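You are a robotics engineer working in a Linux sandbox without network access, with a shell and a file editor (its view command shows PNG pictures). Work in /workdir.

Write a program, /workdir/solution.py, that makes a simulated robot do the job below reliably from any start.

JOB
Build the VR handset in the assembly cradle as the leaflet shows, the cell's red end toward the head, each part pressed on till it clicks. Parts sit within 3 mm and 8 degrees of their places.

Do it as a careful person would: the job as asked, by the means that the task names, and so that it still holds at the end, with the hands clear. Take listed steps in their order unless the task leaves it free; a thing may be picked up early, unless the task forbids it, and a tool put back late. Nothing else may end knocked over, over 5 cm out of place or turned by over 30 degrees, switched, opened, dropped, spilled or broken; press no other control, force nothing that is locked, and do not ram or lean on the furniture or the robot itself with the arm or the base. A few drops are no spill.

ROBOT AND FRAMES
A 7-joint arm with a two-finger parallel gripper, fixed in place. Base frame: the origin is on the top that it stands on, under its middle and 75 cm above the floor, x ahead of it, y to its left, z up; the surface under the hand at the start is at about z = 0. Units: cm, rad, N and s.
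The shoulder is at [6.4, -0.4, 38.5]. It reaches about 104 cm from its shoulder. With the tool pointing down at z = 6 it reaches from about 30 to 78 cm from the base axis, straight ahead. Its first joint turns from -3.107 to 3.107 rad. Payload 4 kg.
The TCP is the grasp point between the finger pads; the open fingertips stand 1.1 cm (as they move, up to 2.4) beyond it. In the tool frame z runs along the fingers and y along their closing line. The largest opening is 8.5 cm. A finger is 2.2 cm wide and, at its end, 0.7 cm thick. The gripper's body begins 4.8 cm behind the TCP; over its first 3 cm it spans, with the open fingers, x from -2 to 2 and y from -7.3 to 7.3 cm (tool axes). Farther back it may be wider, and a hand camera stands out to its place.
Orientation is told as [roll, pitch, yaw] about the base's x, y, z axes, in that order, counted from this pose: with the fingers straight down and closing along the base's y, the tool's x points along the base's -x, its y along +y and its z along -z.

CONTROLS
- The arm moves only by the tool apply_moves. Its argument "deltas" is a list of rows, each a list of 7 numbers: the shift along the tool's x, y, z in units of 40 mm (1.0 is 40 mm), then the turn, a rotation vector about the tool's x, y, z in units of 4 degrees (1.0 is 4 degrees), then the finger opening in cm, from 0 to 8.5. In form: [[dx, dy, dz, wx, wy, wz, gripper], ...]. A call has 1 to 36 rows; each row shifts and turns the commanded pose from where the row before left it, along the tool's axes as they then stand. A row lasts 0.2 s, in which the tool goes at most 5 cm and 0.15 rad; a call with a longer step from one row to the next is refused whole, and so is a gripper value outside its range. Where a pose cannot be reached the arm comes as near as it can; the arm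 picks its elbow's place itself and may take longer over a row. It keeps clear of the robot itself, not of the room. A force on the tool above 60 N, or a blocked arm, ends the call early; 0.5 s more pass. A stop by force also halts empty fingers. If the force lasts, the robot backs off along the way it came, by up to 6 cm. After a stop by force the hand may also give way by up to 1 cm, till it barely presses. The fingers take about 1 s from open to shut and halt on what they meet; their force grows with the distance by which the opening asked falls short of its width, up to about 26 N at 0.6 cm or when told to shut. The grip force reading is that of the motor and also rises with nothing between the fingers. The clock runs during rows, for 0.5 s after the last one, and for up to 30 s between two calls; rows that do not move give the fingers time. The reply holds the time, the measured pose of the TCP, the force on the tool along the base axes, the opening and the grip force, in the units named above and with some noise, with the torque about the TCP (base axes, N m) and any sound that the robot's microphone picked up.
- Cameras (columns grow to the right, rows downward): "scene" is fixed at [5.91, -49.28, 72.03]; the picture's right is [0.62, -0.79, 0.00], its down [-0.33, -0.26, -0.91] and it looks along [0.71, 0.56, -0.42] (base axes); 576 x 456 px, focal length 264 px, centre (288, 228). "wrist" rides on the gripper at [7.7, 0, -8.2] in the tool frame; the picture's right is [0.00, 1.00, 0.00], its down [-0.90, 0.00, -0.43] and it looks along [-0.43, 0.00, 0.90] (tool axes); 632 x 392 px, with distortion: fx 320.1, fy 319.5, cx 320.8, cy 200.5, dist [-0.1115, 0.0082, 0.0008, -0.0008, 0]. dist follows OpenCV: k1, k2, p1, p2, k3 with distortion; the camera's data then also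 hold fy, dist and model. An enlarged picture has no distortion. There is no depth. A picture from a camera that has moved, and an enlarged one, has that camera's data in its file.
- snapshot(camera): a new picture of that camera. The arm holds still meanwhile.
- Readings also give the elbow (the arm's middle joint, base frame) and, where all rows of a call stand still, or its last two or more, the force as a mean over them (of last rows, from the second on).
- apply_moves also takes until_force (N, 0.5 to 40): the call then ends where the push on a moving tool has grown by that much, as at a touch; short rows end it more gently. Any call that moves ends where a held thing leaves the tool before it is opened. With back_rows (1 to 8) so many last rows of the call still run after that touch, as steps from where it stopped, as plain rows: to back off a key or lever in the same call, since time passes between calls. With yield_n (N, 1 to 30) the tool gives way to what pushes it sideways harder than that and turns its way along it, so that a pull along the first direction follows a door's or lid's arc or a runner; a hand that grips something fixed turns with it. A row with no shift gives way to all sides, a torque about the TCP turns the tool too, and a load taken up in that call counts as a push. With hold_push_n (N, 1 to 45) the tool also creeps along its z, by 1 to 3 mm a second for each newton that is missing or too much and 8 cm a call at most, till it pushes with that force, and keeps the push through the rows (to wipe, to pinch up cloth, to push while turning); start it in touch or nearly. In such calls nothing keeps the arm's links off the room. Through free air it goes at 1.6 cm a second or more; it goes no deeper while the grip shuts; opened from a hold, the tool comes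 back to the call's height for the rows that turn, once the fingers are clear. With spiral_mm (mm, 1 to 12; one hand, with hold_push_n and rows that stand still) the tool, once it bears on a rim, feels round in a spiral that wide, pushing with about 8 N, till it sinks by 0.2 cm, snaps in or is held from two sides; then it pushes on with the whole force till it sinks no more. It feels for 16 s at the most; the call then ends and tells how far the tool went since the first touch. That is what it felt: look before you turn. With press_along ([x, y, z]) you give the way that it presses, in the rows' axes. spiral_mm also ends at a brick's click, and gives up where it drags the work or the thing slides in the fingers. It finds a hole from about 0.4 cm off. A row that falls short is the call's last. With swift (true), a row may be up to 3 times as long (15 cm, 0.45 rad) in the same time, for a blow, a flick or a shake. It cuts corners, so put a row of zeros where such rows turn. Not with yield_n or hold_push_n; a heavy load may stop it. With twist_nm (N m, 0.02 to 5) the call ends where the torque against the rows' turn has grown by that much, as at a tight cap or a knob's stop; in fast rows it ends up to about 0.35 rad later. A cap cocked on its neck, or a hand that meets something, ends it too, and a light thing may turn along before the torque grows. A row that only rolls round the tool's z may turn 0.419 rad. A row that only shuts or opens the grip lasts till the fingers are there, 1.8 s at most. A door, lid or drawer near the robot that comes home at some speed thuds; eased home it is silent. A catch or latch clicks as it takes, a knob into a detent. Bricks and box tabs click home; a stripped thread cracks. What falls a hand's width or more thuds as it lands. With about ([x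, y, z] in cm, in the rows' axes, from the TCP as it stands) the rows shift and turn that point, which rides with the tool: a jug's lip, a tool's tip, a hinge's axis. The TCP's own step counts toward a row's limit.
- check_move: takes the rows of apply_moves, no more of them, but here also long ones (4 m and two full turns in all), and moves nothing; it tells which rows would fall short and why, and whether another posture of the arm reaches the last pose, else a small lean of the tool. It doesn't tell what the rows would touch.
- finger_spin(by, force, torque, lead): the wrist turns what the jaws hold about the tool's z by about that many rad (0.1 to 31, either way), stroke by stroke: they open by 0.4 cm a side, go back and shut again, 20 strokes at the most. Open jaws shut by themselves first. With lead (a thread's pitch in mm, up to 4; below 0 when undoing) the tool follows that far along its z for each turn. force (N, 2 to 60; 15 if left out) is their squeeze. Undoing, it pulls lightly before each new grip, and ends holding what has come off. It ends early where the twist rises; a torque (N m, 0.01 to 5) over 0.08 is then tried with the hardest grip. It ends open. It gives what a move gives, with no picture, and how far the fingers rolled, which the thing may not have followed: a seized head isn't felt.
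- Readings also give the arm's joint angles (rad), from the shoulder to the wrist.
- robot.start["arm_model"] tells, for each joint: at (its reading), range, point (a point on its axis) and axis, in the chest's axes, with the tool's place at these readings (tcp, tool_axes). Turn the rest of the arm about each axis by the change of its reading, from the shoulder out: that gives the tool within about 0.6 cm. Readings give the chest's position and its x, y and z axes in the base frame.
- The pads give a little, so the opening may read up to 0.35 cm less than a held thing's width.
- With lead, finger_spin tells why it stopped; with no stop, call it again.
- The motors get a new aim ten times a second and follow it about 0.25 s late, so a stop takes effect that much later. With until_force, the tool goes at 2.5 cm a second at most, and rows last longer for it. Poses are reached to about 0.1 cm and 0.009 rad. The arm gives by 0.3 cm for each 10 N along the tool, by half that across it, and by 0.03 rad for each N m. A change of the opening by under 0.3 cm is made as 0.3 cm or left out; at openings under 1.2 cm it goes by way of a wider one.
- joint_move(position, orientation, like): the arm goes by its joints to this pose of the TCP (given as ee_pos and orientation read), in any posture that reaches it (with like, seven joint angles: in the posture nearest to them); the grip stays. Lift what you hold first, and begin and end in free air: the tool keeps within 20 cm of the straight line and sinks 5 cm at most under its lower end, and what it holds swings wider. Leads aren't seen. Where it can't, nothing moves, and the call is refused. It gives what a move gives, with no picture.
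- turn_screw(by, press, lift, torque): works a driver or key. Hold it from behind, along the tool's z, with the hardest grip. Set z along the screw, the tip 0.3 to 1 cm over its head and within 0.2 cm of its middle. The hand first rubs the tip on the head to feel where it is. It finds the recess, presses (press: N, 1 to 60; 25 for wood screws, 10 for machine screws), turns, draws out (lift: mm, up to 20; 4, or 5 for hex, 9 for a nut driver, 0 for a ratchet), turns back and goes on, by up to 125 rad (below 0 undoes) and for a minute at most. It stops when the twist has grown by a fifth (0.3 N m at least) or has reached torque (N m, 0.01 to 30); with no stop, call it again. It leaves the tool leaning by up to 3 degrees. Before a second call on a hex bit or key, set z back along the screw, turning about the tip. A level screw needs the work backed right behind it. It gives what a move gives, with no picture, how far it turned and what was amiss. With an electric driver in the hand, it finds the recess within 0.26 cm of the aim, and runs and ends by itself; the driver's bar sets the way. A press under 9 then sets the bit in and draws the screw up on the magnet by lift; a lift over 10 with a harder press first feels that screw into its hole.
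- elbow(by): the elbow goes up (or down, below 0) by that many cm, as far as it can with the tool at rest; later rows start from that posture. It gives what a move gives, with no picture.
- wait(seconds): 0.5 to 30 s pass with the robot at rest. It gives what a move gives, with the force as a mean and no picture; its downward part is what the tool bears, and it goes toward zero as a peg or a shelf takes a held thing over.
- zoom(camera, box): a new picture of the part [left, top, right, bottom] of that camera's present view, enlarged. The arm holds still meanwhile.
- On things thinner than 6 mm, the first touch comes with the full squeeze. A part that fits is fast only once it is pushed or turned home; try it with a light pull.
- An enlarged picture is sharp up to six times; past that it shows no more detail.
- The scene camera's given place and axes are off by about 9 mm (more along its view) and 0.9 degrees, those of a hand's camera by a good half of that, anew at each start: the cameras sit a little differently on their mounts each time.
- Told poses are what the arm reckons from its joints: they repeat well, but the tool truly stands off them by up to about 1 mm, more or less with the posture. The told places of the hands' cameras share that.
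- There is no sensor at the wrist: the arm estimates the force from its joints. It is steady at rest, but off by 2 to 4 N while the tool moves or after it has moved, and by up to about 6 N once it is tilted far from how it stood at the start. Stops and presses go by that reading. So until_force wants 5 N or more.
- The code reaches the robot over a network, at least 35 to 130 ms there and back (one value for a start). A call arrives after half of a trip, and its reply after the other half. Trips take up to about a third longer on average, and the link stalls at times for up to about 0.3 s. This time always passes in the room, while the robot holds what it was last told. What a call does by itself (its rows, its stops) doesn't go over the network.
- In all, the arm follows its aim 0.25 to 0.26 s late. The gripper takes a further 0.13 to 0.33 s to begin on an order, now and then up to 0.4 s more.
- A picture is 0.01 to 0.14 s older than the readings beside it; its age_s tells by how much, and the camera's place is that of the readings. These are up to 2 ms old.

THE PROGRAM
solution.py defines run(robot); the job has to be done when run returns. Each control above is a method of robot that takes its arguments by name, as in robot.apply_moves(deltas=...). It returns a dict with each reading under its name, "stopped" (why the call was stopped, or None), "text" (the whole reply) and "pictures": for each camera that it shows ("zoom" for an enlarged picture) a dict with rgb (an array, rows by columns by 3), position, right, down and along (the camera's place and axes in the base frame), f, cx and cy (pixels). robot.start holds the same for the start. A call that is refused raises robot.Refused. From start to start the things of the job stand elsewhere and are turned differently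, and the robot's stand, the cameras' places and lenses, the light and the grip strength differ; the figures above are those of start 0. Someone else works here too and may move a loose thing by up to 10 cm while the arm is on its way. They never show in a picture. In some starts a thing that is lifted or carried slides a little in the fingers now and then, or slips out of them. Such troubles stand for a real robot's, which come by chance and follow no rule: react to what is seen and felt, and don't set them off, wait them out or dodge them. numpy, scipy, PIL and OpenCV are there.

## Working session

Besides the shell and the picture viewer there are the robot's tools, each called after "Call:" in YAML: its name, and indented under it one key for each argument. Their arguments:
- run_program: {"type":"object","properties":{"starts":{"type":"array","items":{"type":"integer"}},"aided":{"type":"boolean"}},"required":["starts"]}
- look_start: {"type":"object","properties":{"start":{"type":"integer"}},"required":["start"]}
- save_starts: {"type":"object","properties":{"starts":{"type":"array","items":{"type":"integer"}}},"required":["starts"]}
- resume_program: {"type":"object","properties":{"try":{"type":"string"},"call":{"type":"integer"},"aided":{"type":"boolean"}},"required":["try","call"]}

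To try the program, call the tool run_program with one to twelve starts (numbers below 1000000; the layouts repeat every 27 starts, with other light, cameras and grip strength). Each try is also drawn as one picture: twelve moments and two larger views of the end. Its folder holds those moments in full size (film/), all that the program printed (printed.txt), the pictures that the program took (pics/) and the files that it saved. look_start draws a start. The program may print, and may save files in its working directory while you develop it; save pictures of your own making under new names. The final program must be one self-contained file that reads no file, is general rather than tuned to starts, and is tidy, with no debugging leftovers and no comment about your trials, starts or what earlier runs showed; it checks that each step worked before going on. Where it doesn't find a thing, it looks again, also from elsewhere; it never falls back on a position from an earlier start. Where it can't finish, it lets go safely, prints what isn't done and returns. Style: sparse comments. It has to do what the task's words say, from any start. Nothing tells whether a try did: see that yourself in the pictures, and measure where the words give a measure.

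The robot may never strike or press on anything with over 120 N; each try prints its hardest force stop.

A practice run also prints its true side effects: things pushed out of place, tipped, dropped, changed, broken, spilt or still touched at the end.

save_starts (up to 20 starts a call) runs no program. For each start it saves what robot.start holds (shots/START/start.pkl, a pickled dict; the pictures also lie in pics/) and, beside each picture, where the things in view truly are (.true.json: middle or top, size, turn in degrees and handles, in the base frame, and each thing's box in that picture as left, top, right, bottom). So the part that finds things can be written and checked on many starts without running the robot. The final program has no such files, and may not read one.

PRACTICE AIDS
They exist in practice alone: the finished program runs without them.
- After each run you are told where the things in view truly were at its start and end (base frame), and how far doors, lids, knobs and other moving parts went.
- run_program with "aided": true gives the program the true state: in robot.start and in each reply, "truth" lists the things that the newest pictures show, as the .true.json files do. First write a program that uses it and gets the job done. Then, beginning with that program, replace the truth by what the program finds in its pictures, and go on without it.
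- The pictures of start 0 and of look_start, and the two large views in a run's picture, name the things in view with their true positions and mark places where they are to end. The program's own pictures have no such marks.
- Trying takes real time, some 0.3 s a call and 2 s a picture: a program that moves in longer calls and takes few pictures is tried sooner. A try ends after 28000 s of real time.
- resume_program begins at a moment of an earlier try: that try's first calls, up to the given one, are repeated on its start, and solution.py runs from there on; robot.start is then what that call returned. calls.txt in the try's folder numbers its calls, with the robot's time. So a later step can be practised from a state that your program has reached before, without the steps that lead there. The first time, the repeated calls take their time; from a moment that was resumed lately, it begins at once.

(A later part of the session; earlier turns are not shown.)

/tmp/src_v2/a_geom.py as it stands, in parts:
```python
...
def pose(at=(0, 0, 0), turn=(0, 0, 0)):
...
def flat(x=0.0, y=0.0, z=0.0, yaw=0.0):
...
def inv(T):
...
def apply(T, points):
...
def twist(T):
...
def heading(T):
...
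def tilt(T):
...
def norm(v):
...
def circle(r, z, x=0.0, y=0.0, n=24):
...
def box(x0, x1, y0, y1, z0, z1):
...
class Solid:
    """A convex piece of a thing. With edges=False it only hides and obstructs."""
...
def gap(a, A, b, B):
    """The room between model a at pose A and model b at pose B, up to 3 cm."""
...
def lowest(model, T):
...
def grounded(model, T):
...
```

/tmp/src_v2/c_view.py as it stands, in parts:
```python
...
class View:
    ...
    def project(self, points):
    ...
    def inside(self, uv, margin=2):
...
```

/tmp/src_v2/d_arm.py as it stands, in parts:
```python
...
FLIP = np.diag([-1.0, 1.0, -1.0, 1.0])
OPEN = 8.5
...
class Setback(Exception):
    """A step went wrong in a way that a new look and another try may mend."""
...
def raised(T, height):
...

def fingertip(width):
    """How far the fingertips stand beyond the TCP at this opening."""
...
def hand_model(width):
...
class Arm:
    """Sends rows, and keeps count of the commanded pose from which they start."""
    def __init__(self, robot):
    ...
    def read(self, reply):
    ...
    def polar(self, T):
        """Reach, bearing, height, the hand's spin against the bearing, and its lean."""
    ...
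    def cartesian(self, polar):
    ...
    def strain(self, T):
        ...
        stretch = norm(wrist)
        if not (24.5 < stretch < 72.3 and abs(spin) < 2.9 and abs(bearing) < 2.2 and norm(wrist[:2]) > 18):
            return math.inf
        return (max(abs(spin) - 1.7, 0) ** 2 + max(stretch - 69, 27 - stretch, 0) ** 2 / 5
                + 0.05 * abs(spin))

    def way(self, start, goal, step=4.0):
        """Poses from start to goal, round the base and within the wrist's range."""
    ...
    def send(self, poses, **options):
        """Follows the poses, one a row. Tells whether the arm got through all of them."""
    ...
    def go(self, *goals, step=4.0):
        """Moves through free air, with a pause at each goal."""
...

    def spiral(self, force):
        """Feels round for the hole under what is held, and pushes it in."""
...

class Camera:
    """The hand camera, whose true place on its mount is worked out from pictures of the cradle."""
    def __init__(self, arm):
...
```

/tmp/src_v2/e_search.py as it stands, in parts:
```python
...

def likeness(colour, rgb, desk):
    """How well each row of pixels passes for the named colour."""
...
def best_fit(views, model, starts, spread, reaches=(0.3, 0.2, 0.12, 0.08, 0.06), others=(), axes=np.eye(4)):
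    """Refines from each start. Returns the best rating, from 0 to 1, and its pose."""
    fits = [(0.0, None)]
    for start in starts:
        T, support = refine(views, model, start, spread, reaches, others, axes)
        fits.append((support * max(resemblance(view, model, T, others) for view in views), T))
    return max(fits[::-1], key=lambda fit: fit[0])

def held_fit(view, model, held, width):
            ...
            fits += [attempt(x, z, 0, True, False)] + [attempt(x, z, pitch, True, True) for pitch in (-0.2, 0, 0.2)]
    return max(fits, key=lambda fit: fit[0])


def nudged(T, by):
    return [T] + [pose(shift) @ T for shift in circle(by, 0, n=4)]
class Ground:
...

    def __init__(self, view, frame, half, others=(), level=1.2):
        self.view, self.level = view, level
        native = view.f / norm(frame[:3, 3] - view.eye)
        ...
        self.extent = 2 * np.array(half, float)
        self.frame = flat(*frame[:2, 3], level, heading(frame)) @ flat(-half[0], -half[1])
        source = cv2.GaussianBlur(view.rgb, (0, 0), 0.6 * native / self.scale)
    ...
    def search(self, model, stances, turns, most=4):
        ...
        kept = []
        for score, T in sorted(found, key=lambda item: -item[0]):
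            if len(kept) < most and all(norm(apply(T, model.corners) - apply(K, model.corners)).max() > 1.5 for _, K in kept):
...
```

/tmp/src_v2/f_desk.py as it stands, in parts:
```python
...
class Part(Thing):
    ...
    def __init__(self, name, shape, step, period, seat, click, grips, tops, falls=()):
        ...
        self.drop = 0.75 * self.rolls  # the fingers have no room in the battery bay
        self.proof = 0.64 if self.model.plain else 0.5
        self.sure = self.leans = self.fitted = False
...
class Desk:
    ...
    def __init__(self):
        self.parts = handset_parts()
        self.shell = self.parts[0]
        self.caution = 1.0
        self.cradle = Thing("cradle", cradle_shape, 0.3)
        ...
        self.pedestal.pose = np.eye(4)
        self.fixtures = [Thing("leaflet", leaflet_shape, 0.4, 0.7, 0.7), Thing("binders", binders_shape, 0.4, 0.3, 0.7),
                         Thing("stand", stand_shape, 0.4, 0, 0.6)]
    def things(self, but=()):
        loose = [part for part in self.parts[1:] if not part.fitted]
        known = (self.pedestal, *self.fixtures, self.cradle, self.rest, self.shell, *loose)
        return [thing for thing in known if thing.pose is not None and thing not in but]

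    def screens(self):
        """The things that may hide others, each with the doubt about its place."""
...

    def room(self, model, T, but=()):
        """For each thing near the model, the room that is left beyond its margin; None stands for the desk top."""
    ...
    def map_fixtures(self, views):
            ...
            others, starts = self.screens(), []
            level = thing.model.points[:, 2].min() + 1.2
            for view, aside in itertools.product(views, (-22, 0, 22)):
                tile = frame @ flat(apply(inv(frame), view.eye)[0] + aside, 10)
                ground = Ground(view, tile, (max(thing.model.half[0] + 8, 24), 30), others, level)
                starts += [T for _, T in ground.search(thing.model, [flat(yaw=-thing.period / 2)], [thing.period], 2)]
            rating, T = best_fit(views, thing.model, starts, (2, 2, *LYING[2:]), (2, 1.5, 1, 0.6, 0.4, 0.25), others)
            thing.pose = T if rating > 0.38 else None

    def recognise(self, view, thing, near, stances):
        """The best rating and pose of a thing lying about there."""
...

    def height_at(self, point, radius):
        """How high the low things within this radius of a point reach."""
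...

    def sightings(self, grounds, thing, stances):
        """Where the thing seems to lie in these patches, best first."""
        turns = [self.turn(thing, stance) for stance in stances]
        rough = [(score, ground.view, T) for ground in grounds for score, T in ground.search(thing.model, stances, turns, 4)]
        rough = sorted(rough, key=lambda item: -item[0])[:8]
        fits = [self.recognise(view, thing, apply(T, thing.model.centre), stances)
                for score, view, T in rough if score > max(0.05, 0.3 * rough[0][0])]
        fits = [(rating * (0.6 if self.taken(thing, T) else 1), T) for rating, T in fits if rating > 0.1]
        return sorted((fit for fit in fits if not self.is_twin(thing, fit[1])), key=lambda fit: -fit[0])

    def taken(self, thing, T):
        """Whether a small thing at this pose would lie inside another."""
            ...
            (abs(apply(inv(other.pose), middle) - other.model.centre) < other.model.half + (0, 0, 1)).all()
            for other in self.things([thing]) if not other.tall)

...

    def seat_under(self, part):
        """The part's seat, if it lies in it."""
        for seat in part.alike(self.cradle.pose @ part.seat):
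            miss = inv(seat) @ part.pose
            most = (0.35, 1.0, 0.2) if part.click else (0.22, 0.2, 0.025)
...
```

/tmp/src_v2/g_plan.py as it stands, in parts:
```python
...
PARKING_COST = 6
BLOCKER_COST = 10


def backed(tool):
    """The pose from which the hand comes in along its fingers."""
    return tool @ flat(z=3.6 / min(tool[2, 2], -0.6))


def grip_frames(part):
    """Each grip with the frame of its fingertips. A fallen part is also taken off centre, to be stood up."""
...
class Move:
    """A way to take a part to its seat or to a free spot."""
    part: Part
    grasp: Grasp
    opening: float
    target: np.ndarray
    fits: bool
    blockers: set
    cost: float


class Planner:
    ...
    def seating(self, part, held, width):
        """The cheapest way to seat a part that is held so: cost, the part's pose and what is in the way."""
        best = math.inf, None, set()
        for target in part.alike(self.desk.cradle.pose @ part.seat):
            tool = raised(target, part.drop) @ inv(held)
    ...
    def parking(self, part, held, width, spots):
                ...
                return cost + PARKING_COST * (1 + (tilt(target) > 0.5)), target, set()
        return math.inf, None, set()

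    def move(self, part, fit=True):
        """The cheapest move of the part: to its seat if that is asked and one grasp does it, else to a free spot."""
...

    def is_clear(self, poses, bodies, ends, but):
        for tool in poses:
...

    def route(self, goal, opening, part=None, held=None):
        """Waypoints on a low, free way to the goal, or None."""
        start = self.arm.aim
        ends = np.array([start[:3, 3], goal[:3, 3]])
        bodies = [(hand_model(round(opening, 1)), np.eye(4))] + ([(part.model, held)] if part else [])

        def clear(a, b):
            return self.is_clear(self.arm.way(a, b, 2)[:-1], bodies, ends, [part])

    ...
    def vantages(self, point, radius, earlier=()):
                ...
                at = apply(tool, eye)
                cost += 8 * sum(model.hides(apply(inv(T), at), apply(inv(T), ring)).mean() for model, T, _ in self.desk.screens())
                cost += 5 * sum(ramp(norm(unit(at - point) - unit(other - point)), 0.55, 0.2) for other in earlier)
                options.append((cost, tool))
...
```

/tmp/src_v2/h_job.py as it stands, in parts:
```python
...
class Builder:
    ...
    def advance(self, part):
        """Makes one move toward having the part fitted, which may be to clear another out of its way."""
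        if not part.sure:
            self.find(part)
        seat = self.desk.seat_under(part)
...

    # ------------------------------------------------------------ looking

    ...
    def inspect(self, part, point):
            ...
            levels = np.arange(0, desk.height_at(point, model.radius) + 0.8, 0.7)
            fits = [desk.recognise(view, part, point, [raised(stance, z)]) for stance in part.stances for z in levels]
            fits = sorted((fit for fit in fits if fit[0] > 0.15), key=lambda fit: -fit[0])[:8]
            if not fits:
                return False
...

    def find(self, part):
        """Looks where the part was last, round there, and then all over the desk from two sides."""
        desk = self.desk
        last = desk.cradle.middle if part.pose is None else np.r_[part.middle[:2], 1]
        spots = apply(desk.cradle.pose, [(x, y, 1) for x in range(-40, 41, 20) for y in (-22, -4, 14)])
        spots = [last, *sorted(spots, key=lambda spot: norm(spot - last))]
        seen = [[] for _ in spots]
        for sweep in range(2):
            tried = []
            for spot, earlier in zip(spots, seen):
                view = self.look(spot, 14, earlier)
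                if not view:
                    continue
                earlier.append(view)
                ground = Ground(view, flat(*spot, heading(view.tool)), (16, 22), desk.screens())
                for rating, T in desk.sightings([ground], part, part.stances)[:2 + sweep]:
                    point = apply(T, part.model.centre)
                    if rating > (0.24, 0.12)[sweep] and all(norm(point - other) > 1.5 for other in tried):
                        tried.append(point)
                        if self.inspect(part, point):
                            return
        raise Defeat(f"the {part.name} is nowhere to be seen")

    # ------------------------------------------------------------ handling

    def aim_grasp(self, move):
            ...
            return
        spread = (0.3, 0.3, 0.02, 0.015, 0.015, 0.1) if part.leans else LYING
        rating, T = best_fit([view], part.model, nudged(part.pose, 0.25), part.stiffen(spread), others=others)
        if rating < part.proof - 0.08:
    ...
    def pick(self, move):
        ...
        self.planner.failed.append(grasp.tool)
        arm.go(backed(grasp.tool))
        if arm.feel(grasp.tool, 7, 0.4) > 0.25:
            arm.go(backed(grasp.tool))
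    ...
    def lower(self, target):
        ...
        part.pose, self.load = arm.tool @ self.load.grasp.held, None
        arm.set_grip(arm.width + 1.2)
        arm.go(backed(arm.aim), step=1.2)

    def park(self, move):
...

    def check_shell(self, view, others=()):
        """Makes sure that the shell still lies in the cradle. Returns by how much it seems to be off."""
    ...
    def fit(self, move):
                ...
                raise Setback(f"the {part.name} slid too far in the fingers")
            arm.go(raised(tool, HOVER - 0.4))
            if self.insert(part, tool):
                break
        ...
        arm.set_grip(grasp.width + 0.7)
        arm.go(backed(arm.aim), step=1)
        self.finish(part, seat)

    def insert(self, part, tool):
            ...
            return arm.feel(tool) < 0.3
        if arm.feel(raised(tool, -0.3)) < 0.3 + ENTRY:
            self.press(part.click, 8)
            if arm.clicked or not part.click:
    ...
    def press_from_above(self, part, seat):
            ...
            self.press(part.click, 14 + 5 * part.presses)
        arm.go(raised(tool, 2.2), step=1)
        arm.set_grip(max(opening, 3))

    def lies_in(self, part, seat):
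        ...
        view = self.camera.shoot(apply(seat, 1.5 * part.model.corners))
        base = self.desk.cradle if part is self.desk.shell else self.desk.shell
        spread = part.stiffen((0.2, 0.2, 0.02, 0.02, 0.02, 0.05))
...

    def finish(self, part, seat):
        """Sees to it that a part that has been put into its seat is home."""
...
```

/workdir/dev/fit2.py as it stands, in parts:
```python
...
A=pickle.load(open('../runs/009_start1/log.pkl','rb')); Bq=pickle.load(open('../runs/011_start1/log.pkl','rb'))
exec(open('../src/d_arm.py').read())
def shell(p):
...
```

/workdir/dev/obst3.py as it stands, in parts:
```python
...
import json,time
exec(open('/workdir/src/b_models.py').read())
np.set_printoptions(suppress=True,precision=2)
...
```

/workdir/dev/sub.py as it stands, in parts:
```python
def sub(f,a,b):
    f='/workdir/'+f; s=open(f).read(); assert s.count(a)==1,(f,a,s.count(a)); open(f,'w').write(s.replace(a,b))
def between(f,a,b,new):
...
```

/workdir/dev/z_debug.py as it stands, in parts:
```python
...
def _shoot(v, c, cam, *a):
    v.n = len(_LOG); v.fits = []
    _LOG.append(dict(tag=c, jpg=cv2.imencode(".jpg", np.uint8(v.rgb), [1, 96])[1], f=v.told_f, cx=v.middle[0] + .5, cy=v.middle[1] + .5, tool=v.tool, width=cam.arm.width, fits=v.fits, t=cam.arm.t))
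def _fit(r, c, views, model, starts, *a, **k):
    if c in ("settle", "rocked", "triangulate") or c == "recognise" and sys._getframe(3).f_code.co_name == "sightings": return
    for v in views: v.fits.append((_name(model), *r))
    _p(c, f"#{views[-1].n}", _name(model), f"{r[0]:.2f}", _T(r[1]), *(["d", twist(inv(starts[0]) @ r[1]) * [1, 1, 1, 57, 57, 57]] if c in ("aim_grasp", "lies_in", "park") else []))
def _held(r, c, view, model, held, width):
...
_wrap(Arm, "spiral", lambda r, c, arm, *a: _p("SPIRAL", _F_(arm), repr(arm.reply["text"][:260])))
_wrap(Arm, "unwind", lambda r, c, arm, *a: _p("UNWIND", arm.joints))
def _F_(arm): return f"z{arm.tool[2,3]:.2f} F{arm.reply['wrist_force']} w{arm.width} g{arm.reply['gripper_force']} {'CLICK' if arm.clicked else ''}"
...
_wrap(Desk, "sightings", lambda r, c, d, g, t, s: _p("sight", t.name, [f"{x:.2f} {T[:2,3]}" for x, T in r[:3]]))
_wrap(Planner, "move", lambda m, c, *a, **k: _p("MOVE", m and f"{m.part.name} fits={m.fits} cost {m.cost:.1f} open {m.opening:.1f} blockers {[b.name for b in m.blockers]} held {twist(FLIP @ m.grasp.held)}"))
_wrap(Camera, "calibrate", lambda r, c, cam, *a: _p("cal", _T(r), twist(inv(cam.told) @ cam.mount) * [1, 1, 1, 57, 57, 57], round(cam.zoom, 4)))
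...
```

```bash
cd /workdir
python3 - <<'E'
exec(open('/workdir/dev/sub.py').read())
D='src/d_arm.py'
between(D,'    def spiral(self, force):','class Camera:','''    def withdraw(self):
        self.send(self.way(self.aim, backed(self.aim), 1.2))

    def spiral(self, force):
        """Feels round for the hole under what is held, and pushes it in."""
        rows, downward = [[0.0] * 6 + [self.grip]] * 2, (-self.aim[2, :3]).tolist()
        self.read(self.robot.apply_moves(deltas=rows, hold_push_n=force, spiral_mm=4, press_along=downward))
        self.take_posture(self.joints)

    def set_grip(self, opening):
        self.grip = min(opening, OPEN)
        self.send([self.aim])

    def raise_elbow(self):
        if abs(self.joints[2]) > 0.6:
            self.read(self.robot.elbow(by=25))

    def take_posture(self, joints):
        """Comes as near to these joint angles as may be, with the tool where it is and no longer pushing."""
        orientation = Rotation.from_matrix((self.tool @ FLIP)[:3, :3]).as_euler("xyz")
        with contextlib.suppress(self.robot.Refused):
            self.read(self.robot.joint_move(position=self.tool[:3, 3].tolist(), orientation=orientation.tolist(),
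                                            like=[float(angle) for angle in joints]))
        self.aim = self.tool


''')
sub(D,'''def fingertip(width):''','''def backed(tool):
    """The pose from which the hand comes in along its fingers."""
    return tool @ flat(z=3.6 / min(tool[2, 2], -0.6))


def fingertip(width):''')
G='src/g_plan.py'
between(G,'def backed(tool):','def grip_frames','')
sub(D,'''        return (max(abs(spin) - 1.7, 0) ** 2 + max(stretch - 69, 27 - stretch, 0) ** 2 / 5
                + 0.05 * abs(spin))''','''        return (max(abs(spin) - 1.7, 0) ** 2 + max(stretch - 69, 27 - stretch, 0) ** 2 / 5
                + 0.05 * abs(spin) + 20 * max(abs(bearing) - 1.6, 0) ** 2)''')
sub(D,'abs(bearing) < 2.2','abs(bearing) < 2.1')

B='src/b_models.py'
open('/workdir/'+B,'a').write('''

def backdrop_shape():
    """The space behind the leaflet, where the desk's divider stands."""
    return [Solid(None, box(-9, 70, 23.5, 40, 0, 39), edges=False)], []
''')

F='src/f_desk.py'
sub(F,'''        self.proof = 0.64''','''        self.swerve = 0.6 * (shape is cover_shape)  # it has to pass close by the face plate
        self.proof = 0.64''')
sub(F,'''        self.shell = self.parts[0]
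''','''        self.shell, self.board = self.parts[:2]
''')
sub(F,'''        self.fixtures = [''','''        self.backdrop = Thing("backdrop", backdrop_shape, 1, margin=0.7)
        self.fixtures = [''')
sub(F,'known = (self.pedestal, *self.fixtures','known = (self.pedestal, self.backdrop, *self.fixtures')
between(F,'    def screens(self):','    def room(','''    def loose(self, but):
        return [part for part in self.parts if part is not but and part.pose is not None and not part.fitted]

    def screens(self, *low):
        """The tall things and these low ones, which may hide others, each with the doubt about its place."""
        return [(thing.model, thing.pose, 0.3 if thing.tall else 0.05) for thing in self.things()
                if thing.tall or thing in low]

    def handset(self):
        return [self.shell] * self.shell.fitted

''')
sub(F,'''            thing.pose = T if rating > 0.38 else None
''','''            thing.pose = T if rating > 0.38 else None
        self.backdrop.pose = frame
''')
between(F,'    def recognise(','    def height_at(','''    def recognise(self, view, thing, near, stances, height=0.0):
        """The best rating and pose of a thing lying about there, at this height."""
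        ground = Ground(view, flat(*near), [thing.model.radius + 1.8] * 2, self.screens(), height)
        starts = [T for stance in stances
                  for _, T in ground.search(thing.model, [raised(stance, height)], [self.turn(thing, stance)], 2)]
        return best_fit([view], thing.model, starts, LYING, (0.4, 0.3, 0.2, 0.12, 0.08), self.screens(*self.handset()))

    def seat_fits(self, view, part, seat):
        """Ratings and poses of a part that lies more or less deep in its seat."""
        spread, others = part.stiffen((0.2, 0.2, 0.02, 0.02, 0.02, 0.05)), self.screens(self.cradle, *self.handset())
        heights = (0, 0.2, 0.4, 0.6) if part.click else (0,)
        return [best_fit([view], part.model, [raised(seat, z)], spread, others=others) for z in heights]

    def triangulate(self, views, part, starts):
        """The best rating and pose of a part that may lean or lie on something, seen from several sides."""
        model, others, reaches = part.model, self.screens(*self.handset()), (0.5, 0.35, 0.25, 0.18, 0.12, 0.1)

        def rocked(T):
            pivot = pose(apply(T, model.centre))
            tipped = [pivot @ pose(turn=turn) @ inv(pivot) @ T for turn in circle(0.3, 0, n=4)]
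            rating, T = best_fit(views, model, [T, *tipped], LEANING, reaches, others)
            if tilt(part.tidy(T)) < 0.75:
                return rating, T
            sunk = any(gap(model, T, thing.model, thing.pose) < -0.3 for thing in self.handset())
            return (rating - 0.06) * (not sunk), T

        rating, T = top(map(rocked, starts))
        for _ in range(2):
            rating, T = top([(rating, T), rocked(T)])
        alike = [grounded(model, start) for start in starts if abs(tilt(start) - tilt(part.tidy(T))) < 0.3]
        level = best_fit(views, model, alike, LYING, reaches, others)
        if alike and level[0] > rating - 0.06 and self.lies_free(part, level[1], -0.15):
            return level
        if rating > 0.2:
            half_hidden = best_fit(views, model, [T], LEANING, reaches[2:], self.screens(*self.things([part])))
            rating, T = top([(rating, T), half_hidden])
        return rating, raised(T, max(-lowest(model, T), 0))

''')
between(F,'    def sightings(','    def taken(','''    def sightings(self, grounds, thing, stances):
        """Where the thing seems to lie in these patches, best first."""
        turns, height = [self.turn(thing, stance) for stance in stances], grounds[0].height
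        rough = ranked((score, ground.view, T) for ground in grounds
                       for score, T in ground.search(thing.model, [raised(T, height) for T in stances], turns, 4))[:8]
        fits = [self.recognise(view, thing, apply(T, thing.model.centre), stances, height)
                for score, view, T in rough if score > max(0.05, 0.3 * rough[0][0])]
        return ranked((rating * (0.6 if self.taken(thing, T) else 1), T) for rating, T in fits
                      if rating > 0.1 and not self.is_twin(thing, T))

''')
sub(F,'''            for other in self.things([thing]) if not other.tall)''','''            for other in self.things([thing, *self.handset()]) if not other.tall)''')
sub(F,'''    def seat_under(self, part):
        """The part's seat, if it lies in it."""
        for seat in part.alike(self.cradle.pose @ part.seat):
            miss = inv(seat) @ part.pose''','''    def host(self, part):
        """The loose part in which this one is caught, as only the thin board can be."""
        if part is self.board and not self.shell.fitted:
            for other in self.loose(part):
                if other.model.radius > part.model.radius and gap(part.model, part.pose, other.model, other.pose) < -0.14:
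                    return other
        return None

    def seat_under(self, part, T):
        """The part's seat, if at this pose it lies in it."""
        for seat in part.alike(self.cradle.pose @ part.seat):
            miss = inv(seat) @ T''')

S='src/e_search.py'
sub(S,'''    def __init__(self, view, frame, half, others=(), level=1.2):
        self.view, self.level = view, level''','''    def __init__(self, view, frame, half, others=(), height=0.0):
        self.view, self.height, self.level = view, height, height + 1.2''')
sub(S,'flat(*frame[:2, 3], level, heading(frame))','flat(*frame[:2, 3], self.level, heading(frame))')
sub(S,'''def likeness(colour''','''def ranked(fits):
    return sorted(fits, key=lambda fit: -fit[0])


def top(fits):
    return max(fits, key=lambda fit: fit[0], default=(0.0, None))


def likeness(colour''')
sub(S,'''    fits = [(0.0, None)]
''','''    fits = []
''')
sub(S,'return max(fits[::-1], key=lambda fit: fit[0])','return top(fits)')
sub(S,'''    return max(fits, key=lambda fit: fit[0])


def nudged''','''    return top(fits)


def nudged''')
sub(S,'for score, T in sorted(found, key=lambda item: -item[0]):','for score, T in ranked(found):')
sub(F,'level = thing.model.points[:, 2].min() + 1.2','height = thing.model.points[:, 2].min()')
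sub(F,'30), others, level)','30), others, height)')

# planner
sub(G,'''    """A way to take a part to its seat or to a free spot."""
    part: Part
    grasp: Grasp
    opening: float
    target: np.ndarray
    fits: bool
    blockers: set
    cost: float
''','''    """A way to take a part somewhere, so as to fit it, to park it or to strip it off another."""
    part: Part
    grasp: Grasp
    opening: float
    purpose: str
    target: np.ndarray
    blockers: set
    cost: float
''')
between(G,'    def move(self, part, fit=True):','    def is_clear(','''    def stripping(self, part, held, width):
        """The cheapest way to stand the part's host beside the empty cradle, over which the part is then drawn off."""
        host, cradle = self.desk.host(part), self.desk.cradle.pose
        best = NO_WAY
        for side, yaw in itertools.product((0, pi), np.arange(4) * pi / 2) if host else ():
            squared = flat(yaw=yaw - heading(host.pose))
            x, y, _ = apply(squared, part.middle)
            front = apply(squared @ host.pose, host.model.corners)[:, 1].max()
            shift = cradle @ flat(0.85, 0, 0, side) @ flat(-x, -4.9 - front) @ squared
            target = shift @ part.pose
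            bodies = [(hand_model(round(width, 1)), T @ inv(held)) for T in (target, self.drawn_off(target))]
            cost = front - y + max(self.effort(T) for _, T in bodies)
            bodies += [(part.model, raised(T, 0.1)) for T in (target, self.drawn_off(target))]
            tight, blockers = self.crowding([*bodies, (host.model, shift @ host.pose)], [part, host], touch_desk=True)
            best = min(best, (cost + tight, target, blockers), key=lambda way: way[0])
        return best

    def drawn_off(self, T):
        """The pose shifted onto the cradle's middle line."""
        cradle = self.desk.cradle.pose
        return pose(-(inv(cradle) @ T)[1, 3] * cradle[:3, 1]) @ T

    def move(self, part, fit=True):
        """The cheapest move of the part: to its seat if that is asked and one grasp does it, else out of the way."""
        best, spots, caught = None, self.free_spots(part), self.desk.host(part)
        for grasp in self.grasps(part):
            may_fit, limit = fit and grasp.firm, best.cost if best else math.inf
            if grasp.cost + (0 if may_fit or caught else PARKING_COST) >= limit:
                continue
            ways = [(*self.approach(part, grasp.tool, grasp.width, grasp.span + slack), slack) for slack in (1.5, 0.7)]
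            tight, blockers, slack = min(ways, key=lambda way: way[0] - way[2])
            cost = grasp.cost + tight + 1.5 - slack
            if cost >= limit:
                continue
            if caught:
                purpose, end = "strip", self.stripping(part, grasp.held, grasp.width)
            else:
                purpose, end = "fit", self.seating(part, grasp.held, grasp.width) if may_fit else NO_WAY
                if end[0] > PARKING_COST and not end[2] and cost + PARKING_COST < limit:
                    aside = self.parking(part, grasp.held, grasp.width, spots)
                    if aside[0] < end[0]:
                        purpose, end = "park", aside
            if cost + end[0] < limit:
                best = Move(part, grasp, grasp.span + slack, purpose, end[1], blockers | end[2], cost + end[0])
        return best

    def burdens(self, part):
        """The loose parts that are caught in another, lie on this one, or lie where the handset is to be."""
        shell = self.desk.shell
        seats = [raised(self.desk.cradle.pose @ shell.seat, z) for z in (0, 1.5, 3)]
        return [other for other in self.desk.loose(part)
                if self.desk.host(other)
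                or min(gap(shell.model, T, other.model, other.pose) for T in seats) < 0.4
                or min(gap(part.model, raised(part.pose, z), other.model, other.pose) for z in (0.6, 1.2)) < -0.04
                and other.middle[2] > other.model.centre[2] + 0.3]

''')
sub(G,'''        best = math.inf, None, set()
        for target in part.alike''','''        best = NO_WAY
        for target in part.alike''')
sub(G,'''        return math.inf, None, set()

    def stripping''','''        return NO_WAY

    def stripping''')
sub(G,'BLOCKER_COST = 10\n','BLOCKER_COST = 10\nNO_WAY = math.inf, None, frozenset()\n')
sub(G,'''    def route(self, goal, opening, part=None, held=None):
        """Waypoints on a low, free way to the goal, or None."""''','''    def route(self, goal, opening, cargo):
        """Waypoints on a low, free way to the goal, or None. The cargo maps things to their poses in the hand."""''')
sub(G,'+ ([(part.model, held)] if part else [])','+ [(thing.model, T) for thing, T in cargo.items()]')
sub(G,'bodies, ends, [part])','bodies, ends, cargo)')
sub(G,"for side, yaw in itertools.product((0, pi), np.arange(4) * pi / 2) if host else ():","for side, yaw in itertools.product((0, pi), np.arange(4) * pi / 2):")
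sub(G,'''apply(inv(T), ring)).mean() for model, T, _ in self.desk.screens())''','''apply(inv(T), ring)).mean()
                                for model, T, _ in self.desk.screens())''')

H='src/h_job.py'
between(H,'        if not part.sure:\n            self.find(part)','    # ------------------------------------------------------------ looking','''        for needed in (part, self.desk.board):
            if not (needed.sure or needed.fitted):
                self.find(needed)
        seat = self.desk.seat_under(part, part.pose)
        if seat is not None and part.presses < 2:
            self.arm.clicked = part.sure = False
            return self.finish(part, seat)
        chosen = (self.planner.burdens(part) or [part])[0]
        for _ in range(3):
            if not chosen.sure and not self.inspect(chosen, chosen.middle):
                return
            move = self.planner.move(chosen, fit=chosen is part)
            if not move:
                break
            if not move.blockers:
                self.pick(move)
                return {"fit": self.fit, "park": self.park, "strip": self.strip}[move.purpose](move)
            chosen = min(move.blockers, key=self.desk.parts.index)
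        chosen.sure = False
        self.desk.caution = max(0.6 * self.desk.caution, 0.2)
        raise Setback(f"no way to take the {chosen.name}")

    def travel(self, goal, opening=0.0):
        """Goes there by a free way, with the load or else setting the fingers to the opening."""
        cargo = {}
        if self.load:
            part, held = self.load.part, self.load.grasp.held
            cargo = {thing: held @ inv(part.pose) @ thing.pose for thing in (part, self.desk.host(part)) if thing}
        route = self.planner.route(goal, max(opening, self.arm.width), cargo)
        try:
            if not route:
                raise Setback("no free way")
            self.arm.grip = min(opening, OPEN)
            self.arm.go(*route)
        except Setback:
            self.planner.failed.append(goal)
            raise
        self.arm.raise_elbow()

    def untangle(self):
        """Rights a wrist that has come out back to front, at a place where the hand has room to swing."""
        arm = self.arm
        if abs(arm.joints[4]) > 1.9:
            _, start, _, spin, *_ = arm.polar(arm.aim)
            for bearing in sorted(np.arange(-1.2, 1.3, 0.2), key=lambda bearing: abs(bearing - start)):
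                station = arm.cartesian((36, bearing, 22, spin, 0, -0.12))
                if all(min(self.desk.room(hand_model(OPEN), T).values()) > 1.5 for T in nudged(station, 9)):
                    self.travel(station, arm.grip)
                    return arm.take_posture([bearing, 0.35, 0, 2.2, 0, 0.5, spin])

''')
sub(H,'''            fits = [desk.recognise(view, part, point, [raised(stance, z)]) for stance in part.stances for z in levels]
            fits = sorted((fit for fit in fits if fit[0] > 0.15), key=lambda fit: -fit[0])[:8]
''','''            fits = [desk.recognise(view, part, point, [stance], z) for stance in part.stances for z in levels]
            fits.append(top(desk.seat_fits(view, part, desk.cradle.pose @ part.seat)))
            fits = ranked(fit for fit in fits if fit[0] > 0.15)[:8]
''')
between(H,'    def find(self, part):','    # ------------------------------------------------------------ handling','''    def find(self, part):
        """Looks where the part was last, round there, and then all over the desk from two sides."""
        desk = self.desk
        last = desk.cradle.middle if part.pose is None else np.r_[part.middle[:2], 1]
        spots = apply(desk.cradle.pose, [(x, y, 1) for x in range(-30, 31, 20) for y in (-26, -10, 6)])
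        spots = [last, *sorted(spots, key=lambda spot: norm(spot - last))]
        seen = [[] for _ in spots]
        for _ in range(2):
            hints = []
            for k, (spot, earlier) in enumerate(zip(spots, seen)):
                if view := self.look(spot, 14, earlier):
                    earlier.append(view)
                    hints += desk.hints(view, spot, part)
                least = {0: 0.16, len(spots) - 1: 0.11}.get(k, 0.24)
                while (hint := top(hint for hint in hints if hint[0]))[0] > least:
                    if all(rating or norm(point - hint[1]) > 1.5 for rating, point in hints) and self.inspect(part, hint[1]):
                        return
                    hints = [other for other in hints if other is not hint] + [(0, hint[1])]
        raise Defeat(f"the {part.name} is nowhere to be seen")

''')
between(H,'            hints = []\n','        raise Defeat(f"the {part.name} is nowhere','''            hints, tried = [], []
            for k, (spot, earlier) in enumerate(zip(spots, seen)):
                if view := self.look(spot, 14, earlier):
                    earlier.append(view)
                    hints += desk.hints(view, spot, part)
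                least = {0: 0.16, len(spots) - 1: 0.11}.get(k, 0.24)
                for rating, point in ranked(hints):
                    if rating > least and all(norm((point - other)[:2]) > 1.3 for other in tried):
                        tried.append(point)
                        if self.inspect(part, point):
                            return
''')
sub(F,'''    def taken(self''','''    def hints(self, view, spot, part):
        """Rated points at which the part may lie, on the desk round a spot or on the handset."""
        grounds = [Ground(view, flat(*spot, heading(view.tool)), (16, 22), self.screens())]
        if self.shell.fitted and view.inside(view.project(apply(self.shell.pose, self.shell.model.corners))).any():
            grounds += [Ground(view, self.shell.pose, (11, 7), self.screens(), z) for z in (1.1, 2.3, 3.7)]
        return [(rating, apply(T, part.model.centre))
                for ground in grounds for rating, T in self.sightings([ground], part, part.stances)]

    def taken(self''')
sub(H,'''        spread = (0.3, 0.3, 0.02, 0.015, 0.015, 0.1) if part.leans else LYING
''','''        spread = LYING
        if part.leans:
            spread, others = (0.3, 0.3, 0.02, 0.015, 0.015, 0.1), self.desk.screens(*self.desk.things([part]))
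''')
sub(H,'''            arm.go(backed(grasp.tool))
            raise Setback(f"the fingers met''','''            arm.withdraw()
            raise Setback(f"the fingers met''')
sub(H,'''            arm.go(backed(grasp.tool))
            raise Setback(f"the fingers did''','''            arm.withdraw()
            raise Setback(f"the fingers did''')
sub(H,'''        arm.set_grip(arm.width + 1.2)
        arm.go(backed(arm.aim), step=1.2)
''','''        arm.set_grip(arm.width + 1.2)
        arm.withdraw()
''')
sub(H,'''    def check_shell(''','''    def strip(self, move):
        """Draws a caught part across the cradle, whose edge holds its host back."""
        arm, part, held = self.arm, move.part, move.grasp.held
        host, tool = self.desk.host(part), raised(move.target @ inv(held), 0.05)
        if host:
            host.sure = False
            self.travel(raised(tool, HOVER))
            host.pose = move.target @ inv(part.pose) @ host.pose
            arm.feel(tool)
            if arm.feel(self.planner.drawn_off(arm.aim @ held) @ inv(held), 25, 0.5) > 0.5:
                raise Setback(f"the {part.name} does not come off the {host.name}")
            arm.withdraw()
        self.let_go()
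        if host:
            self.find(host)

    def check_shell(''')
sub(H,'''            arm.go(raised(tool, HOVER - 0.4))
''','''            arm.go(pose(part.swerve * seat[:3, 0]) @ raised(tool, HOVER - 0.4))
''')
sub(H,'''        arm.go(backed(arm.aim), step=1)
        self.finish''','''        arm.withdraw()
        self.finish''')
sub(H,'''        if arm.feel(raised(tool, -0.3)) < 0.3 + ENTRY:
            self.press(part.click, 8)''','''        arm.feel(raised(tool, 0.65), step=0.4)
        if arm.feel(raised(tool, -0.3)) < 0.3 + ENTRY:
            self.press(part.click, 8)''')
sub(H,'''        arm.go(raised(tool, 2.2), step=1)
        arm.set_grip(max''','''        arm.withdraw()
        arm.set_grip(max''')
between(H,'        base = self.desk.cradle if part is','    def finish(','''        for rating, T in ranked(self.desk.seat_fits(view, part, seat)):
            if rating > 0.35 and self.desk.seat_under(part, T) is not None:
                part.pose = T
                return True
        return False

''')
Z='dev/z_debug.py'
sub(Z,'_wrap(Arm, "unwind", lambda r, c, arm, *a: _p("UNWIND", arm.joints))','_wrap(Arm, "take_posture", lambda r, c, arm, *a: _p("POSTURE", c, arm.joints, _F_(arm)))')
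sub(Z,'fits={m.fits}','{m.purpose}')
sub(Z,'''or c == "recognise" and sys._getframe(3).f_code.co_name == "sightings": return''','''or c == "recognise" and (sys._getframe(3).f_code.co_name == "sightings" or r[0] < 0.15): return''')
sub(Z,'("aim_grasp", "lies_in", "park")','("aim_grasp", "seat_fits", "park")')
E
dev/build.sh src/*.py dev/z_debug.py; cat dev/lib.py dev/t7.py dev/t8.py dev/ds.py
```

```text
import glob, pickle, time, sys, json
for f in sorted(glob.glob('/workdir/src/[a-z]_*.py')): exec(compile(open(f).read(), f, 'exec'))
np.set_printoptions(suppress=True, precision=2, linewidth=170)
NOM = pose((7.66, 0, -8.18), (0, -math.asin(0.4295), 0)) @ flat(yaw=pi / 2)
def mont(ims,out,cols,w=632,names=None,h=None):
    h=h or int(w*392/632); o=[]
    for i,im in enumerate(ims):
        im=np.uint8(np.clip(im,0,255)); s=min(w/im.shape[1],h/im.shape[0]); im=cv2.resize(im,None,fx=s,fy=s,interpolation=cv2.INTER_AREA if s<1 else cv2.INTER_CUBIC)[:h,:w]
        c=np.zeros((h,w,3),np.uint8); c[:im.shape[0],:im.shape[1]]=im[:,:,::-1]
        cv2.putText(c,str(names[i] if names is not None else i),(3,14),0,.5,(0,255,255),1); o.append(c)
    while len(o)%cols:o.append(o[0]*0)
    cv2.imwrite(out,np.vstack([np.hstack(o[i:i+cols]) for i in range(0,len(o),cols)]))
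def overlay(v,items,im=None,col=(255,0,255)):
    im=v.rgb.astype(np.uint8).copy() if im is None else im
    for m,T in items:
        for u in v.expected(m,T)[1]: cv2.circle(im,tuple((u*16).astype(int)),10,col,-1,cv2.LINE_AA,4)
    return im
exec(open('/workdir/dev/ds.py').read())
OUT={}
for s in [int(a) for a in sys.argv[1:]] or PATHS:
    views, C, cam, things = load(s); t0=time.time()
    d=Desk(); d.cradle.pose=C; d.map_fixtures([v for v in views if v.tag=='wide']); t1=time.time()
    out=f'{s} '+' '.join('%.0f,%.0f'%tuple(apply(inv(C),f.pose[:3,3])[:2]) if f.pose is not None else 'NONE' for f in d.fixtures)
    gs=[Ground(v,C@flat(*map(float,v.tag.split()[1:])),(21,16),d.screens()) for v in views if v.tag.startswith('patch')]
    S={}; o=d.sightings
    def sg(g,t,st): S[t]=o(g,t,st); return S[t]
    d.sightings=sg
    d.map_parts(gs)
    for p in [d.rest]+d.parts:
        n=p.shape.__name__[:-6]; tr=[t for t in things if SHORT.get(t['name'])==n]
        if p.pose is None: out+=f'|{n} NONE'; continue
        t=min(tr,key=lambda t:norm(p.middle[:2]-t['centre'][:2])); e=norm(p.middle[:2]-t['centre'][:2])
        ye=abs(wrap((heading(p.pose)-math.radians(t['yaw']))*2*pi/p.period))*p.period/2/pi if p.period else 0
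        nx=[r for r,T in S[p] if all(norm(T[:2,3]-t['centre'][:2])>1.5 for t in tr)]
        fl=t['foot_top_z'][0]<.1 and (t['tilt']<2 or n=='cell' and t['centre'][2]<.75)
        out+=f'|{n[:3]} {S[p][0][0]*100:.0f}'+(f'({nx[0]*100:.0f})' if nx and nx[0]>.3 else '')+('' if p.sure else '?')+('' if fl else 'L')+(f' E{e:.1f},{ye*57:.0f}' if e>.25 or ye>.12 else '')
    OUT[s]={t.name:t.pose for t in d.things()}
    print(out, f'{t1-t0:.0f}+{time.time()-t1:.0f}',flush=True)
if len(OUT)>20: pickle.dump(OUT,open('dev/cache/desk.pkl','wb'))
exec(open('/workdir/dev/ds.py').read())
D=pickle.load(open('dev/cache/desk.pkl','rb'))
class R: start=pickle.load(open('shots/1/start.pkl','rb'))
for s in [int(a) for a in sys.argv[1:]] or sorted(D):
    d=Desk(); arm=Arm(R); arm.joints*=0; pl=Planner(arm,d); out=f'{s}:'; t0=time.time()
    for t in (*d.fixtures,d.cradle,d.rest,*d.parts): t.pose=D[s].get(t.name)
    if s==52: d.parts[1].pose=flat(34,17.5,1.45,-1.66)
    if s==41: d.parts[1].pose=raised(d.parts[1].pose,1.45)
    if s==31: d.parts[6].pose=d.parts[1].pose@flat(1,0); d.parts[1].pose=raised(d.parts[1].pose,1.5)
    for p in d.parts:
        while gap(p.model,p.pose,d.cradle.model,d.cradle.pose)<-.05 or gap(p.model,p.pose,d.rest.model,d.rest.pose)<-.05: p.pose=raised(p.pose,.1)
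    arm.aim=d.cradle.pose@down(0,-5,14,pi/2)
    def do(p,fit,depth=0):
        global out
        for b in pl.burdens(p) if fit else []:
            return do(b,False,depth+1)
        m=pl.move(p,fit)
        if m is None: out+=f' {p.name[-5:]} NOPLAN'; p.fitted=True; p.pose=d.cradle.pose@p.seat; return
        if m.blockers and depth<3: out+=f' [{p.name[-5:]} blocked]'; return do(list(m.blockers)[0],False,depth+1)
        held=m.grasp.held
        r1=pl.route(backed(m.grasp.tool),m.opening); arm.aim=backed(m.grasp.tool)
        h=raised(m.target@inv(held),HOVER); r2=pl.route(h,m.grasp.width,p,held); arm.aim=h
        if not m.fits or m.cost>2.5 or not r1 or not r2: out+=f" {p.name.split()[-1][:3]}{'' if m.fits else ' PARK'} {m.cost:.1f}"+(f' t{tilt(m.grasp.tool@FLIP):.1f}' if tilt(m.grasp.tool@FLIP)>.05 else '')+f" r{len(r1) if r1 else 'X'}{len(r2) if r2 else 'X'}|"
        if not r2:
            for T in (backed(m.grasp.tool),h): out+=str({(k.name if k else 'desk'):round(v,2) for mm,o in ((p.model,held),(hand_model(round(m.grasp.width,1)),np.eye(4))) for k,v in d.room(mm,T@o,[p]).items() if v<.3})
        if m.grasp.span>m.grasp.width+.01: out+='(skew)'
        p.pose=m.target; p.fitted=m.fits
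    for p in d.parts:
        for k in range(5):
            if not p.fitted: do(p,True)
    print(out,f'{time.time()-t0:.0f}s',flush=True)
exec(open('/workdir/dev/lib.py').read())
import os
PATHS = {int(p.split('start')[1].split('/')[0]): p for p in sorted(glob.glob('/workdir/runs/01[5789]_start*/log.pkl'))}
SHORT = {"lower shell":"shell","circuit board":"board","stick module":"module","square key":"key","face plate":"plate","thumb cap":"cap","battery cell":"cell","battery cover":"cover","parts rest":"rest","leaflet":"leaflet","blue binder":"binders"}
class FakeCam(Camera):
    def __init__(self, told): self.told = told; self.mount = told; self.zoom = 1.0
def load(s, cal=True):
    LOG, C, told = pickle.load(open(PATHS[s], 'rb'))
    cam = FakeCam(told)
    views = []
    things = []
    for e in LOG:
        v = View(e['pic'], e['tool'], cam); v.tag = e['tag']; v.blockers = [(finger_model(round(e['width'], 1)), e['tool'], .08)]
        views.append(v)
        for t in e['truth'] or []:
            if not any(t['name'] == u['name'] and norm(np.subtract(t['centre'], u['centre'])) < 1 for u in things): things.append(t)
    cam.desk = desk_colour([v for v in views if v.tag == 'patch 0 8'][-1], C)
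    f = f'/workdir/dev/cache/cal{s}.pkl'
    if cal:
        if os.path.exists(f): cam.mount, cam.zoom, C = pickle.load(open(f, 'rb'))
        else:
            C = cam.calibrate([v for v in views if v.tag in ('cal', 'patch 0 8', 'wide')] + [v for v in views if v.tag == 'cradle far'][-1:], Model(*cradle_shape(), .3), C)
            os.makedirs('/workdir/dev/cache', exist_ok=True); pickle.dump((cam.mount, cam.zoom, C), open(f, 'wb'))
    return views, C, cam, things
M = {n: Model(*globals()[n + "_shape"](), {"key":.12,"cap":.12,"module":.12,"leaflet":.4,"binders":.4,"stand":.4,"pedestal":1,"rest":.3}.get(n,.2)) for n in "cradle shell board module key plate cap cell cover rest leaflet binders stand pedestal".split()}
```

```bash
cd /workdir && python3 - <<'E'
exec(open('/workdir/dev/sub.py').read())
G='src/g_plan.py'; H='src/h_job.py'
sub(G,'''or to strip it off another."""
    part: Part
''','''or to strip it off its host."""
    part: Part
    host: Part
''')
sub(G,'''    def stripping(self, part, held, width):''','''    def stripping(self, part, host, held, width):''')
sub(G,'''        host, cradle = self.desk.host(part), self.desk.cradle.pose
        best = NO_WAY''','''        best = NO_WAY''')
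sub(G,'shift = cradle @ flat(0.85','shift = self.desk.cradle.pose @ flat(0.85')
sub(G,'best, spots, caught =','best, spots, host =')
sub(G,'may_fit or caught','may_fit or host')
sub(G,'''            if caught:
                purpose, end = "strip", self.stripping(part, grasp''','''            if host:
                purpose, end = "strip", self.stripping(part, host, grasp''')
sub(G,'Move(part, grasp,','Move(part, host, grasp,')
sub(H,'(part, self.desk.host(part))','(part, self.load.host)')
between(H,'        arm, part, held = self.arm, move.part, move.grasp.held\n','    def check_shell(','''        arm, part, host, held = self.arm, move.part, move.host, move.grasp.held
        tool = raised(move.target @ inv(held), 0.05)
        host.sure = False
        self.travel(raised(tool, HOVER))
        host.pose, move.host = move.target @ inv(part.pose) @ host.pose, None
        arm.feel(tool)
        if arm.feel(self.planner.drawn_off(arm.aim @ held) @ inv(held), 25, 0.5) > 0.5:
            raise Setback(f"the {part.name} does not come off the {host.name}")
        arm.withdraw()
        self.let_go()
        self.find(host)

''')
E
cat > dev/t16.py <<'E'
exec(open('/workdir/dev/dbg.py').read().split("if __name__")[0])
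class R: start=pickle.load(open('shots/1/start.pkl','rb'))
def P(x,y,yaw): return flat(x,y,0,math.radians(yaw))
for run,ns,pt,others in (('026_79',(14,15),(33.9,18.2,.66),{'face plate':P(32.61,17.2,159.5),'stick module':P(41.93,22.68,0),'first key':P(35.67,36.42,0)}),
    ('026_79',(42,43),(33.4,17.1,.66),{'face plate':P(32.61,17.2,159.5),'stick module':P(41.93,22.68,0),'first key':P(35.67,36.42,0)}),
    ('026_68',(14,15),(19.2,-21.3,.66),{'face plate':P(17.56,-18.18,-11.7),'stick module':P(37.05,-20.76,45),'cell':raised(P(36.16,-12.2,157),.3)})):
    vs,o,C=loadrun(run)
    b=Builder.__new__(Builder); b.arm=Arm(R); b.desk=d=Desk(); b.planner=Planner(b.arm,d); d.cradle.pose=C
    for p in d.parts: p.pose=others.get(p.name)
    it=iter(ns); b.look=lambda *a: vs[next(it)]
    tri=d.triangulate
    def t(*a): r=tri(*a); print('rating',r[0]); return r
    d.triangulate=t
    print(b.inspect(d.board,np.array(pt)), twist(d.board.pose), gap(d.board.model,d.board.pose,d.parts[5].model,d.parts[5].pose))
    t0=time.time(); m=b.planner.move(d.board,False); print(m.purpose,m.cost,[x.name for x in m.blockers],twist(inv(C)@m.target),twist(FLIP@m.grasp.held),time.time()-t0)
E
python3 dev/t16.py
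```

```text
rating 0.831044696686149
True [34.1  17.53  1.47  0.01 -0.06 -1.66] -0.4892404079437256
strip 2.2595994473695513 [] [ 0.84  6.52  1.47 -0.04 -0.07 -2.88] [-1.1  -0.   -3.02  0.    0.    0.  ] 0.9642679691314697
rating 0.8483240677258902
True [34.09 17.56  1.56  0.02 -0.04 -1.66] -0.34850192070007324
strip 1.920392631328708 [] [ 0.85  6.54  1.56 -0.01 -0.06 -2.87] [-1.1  -0.   -3.02  0.    0.    0.  ] 0.7756326198577881
rating 0.8668002944148843
True [ 18.86 -21.21   1.53  -0.02  -0.08  -2.04] -0.47257745265960693
strip 0.9896274949558886 [] [ 0.83 -5.09  1.53  0.07 -0.01  1.3 ] [ 0.67  0.   -3.4  -0.31  0.   -3.13] 0.12451863288879395
```

```bash
cd /workdir && dev/build.sh src/*.py dev/z_debug.py
```

```text
(no output)
```

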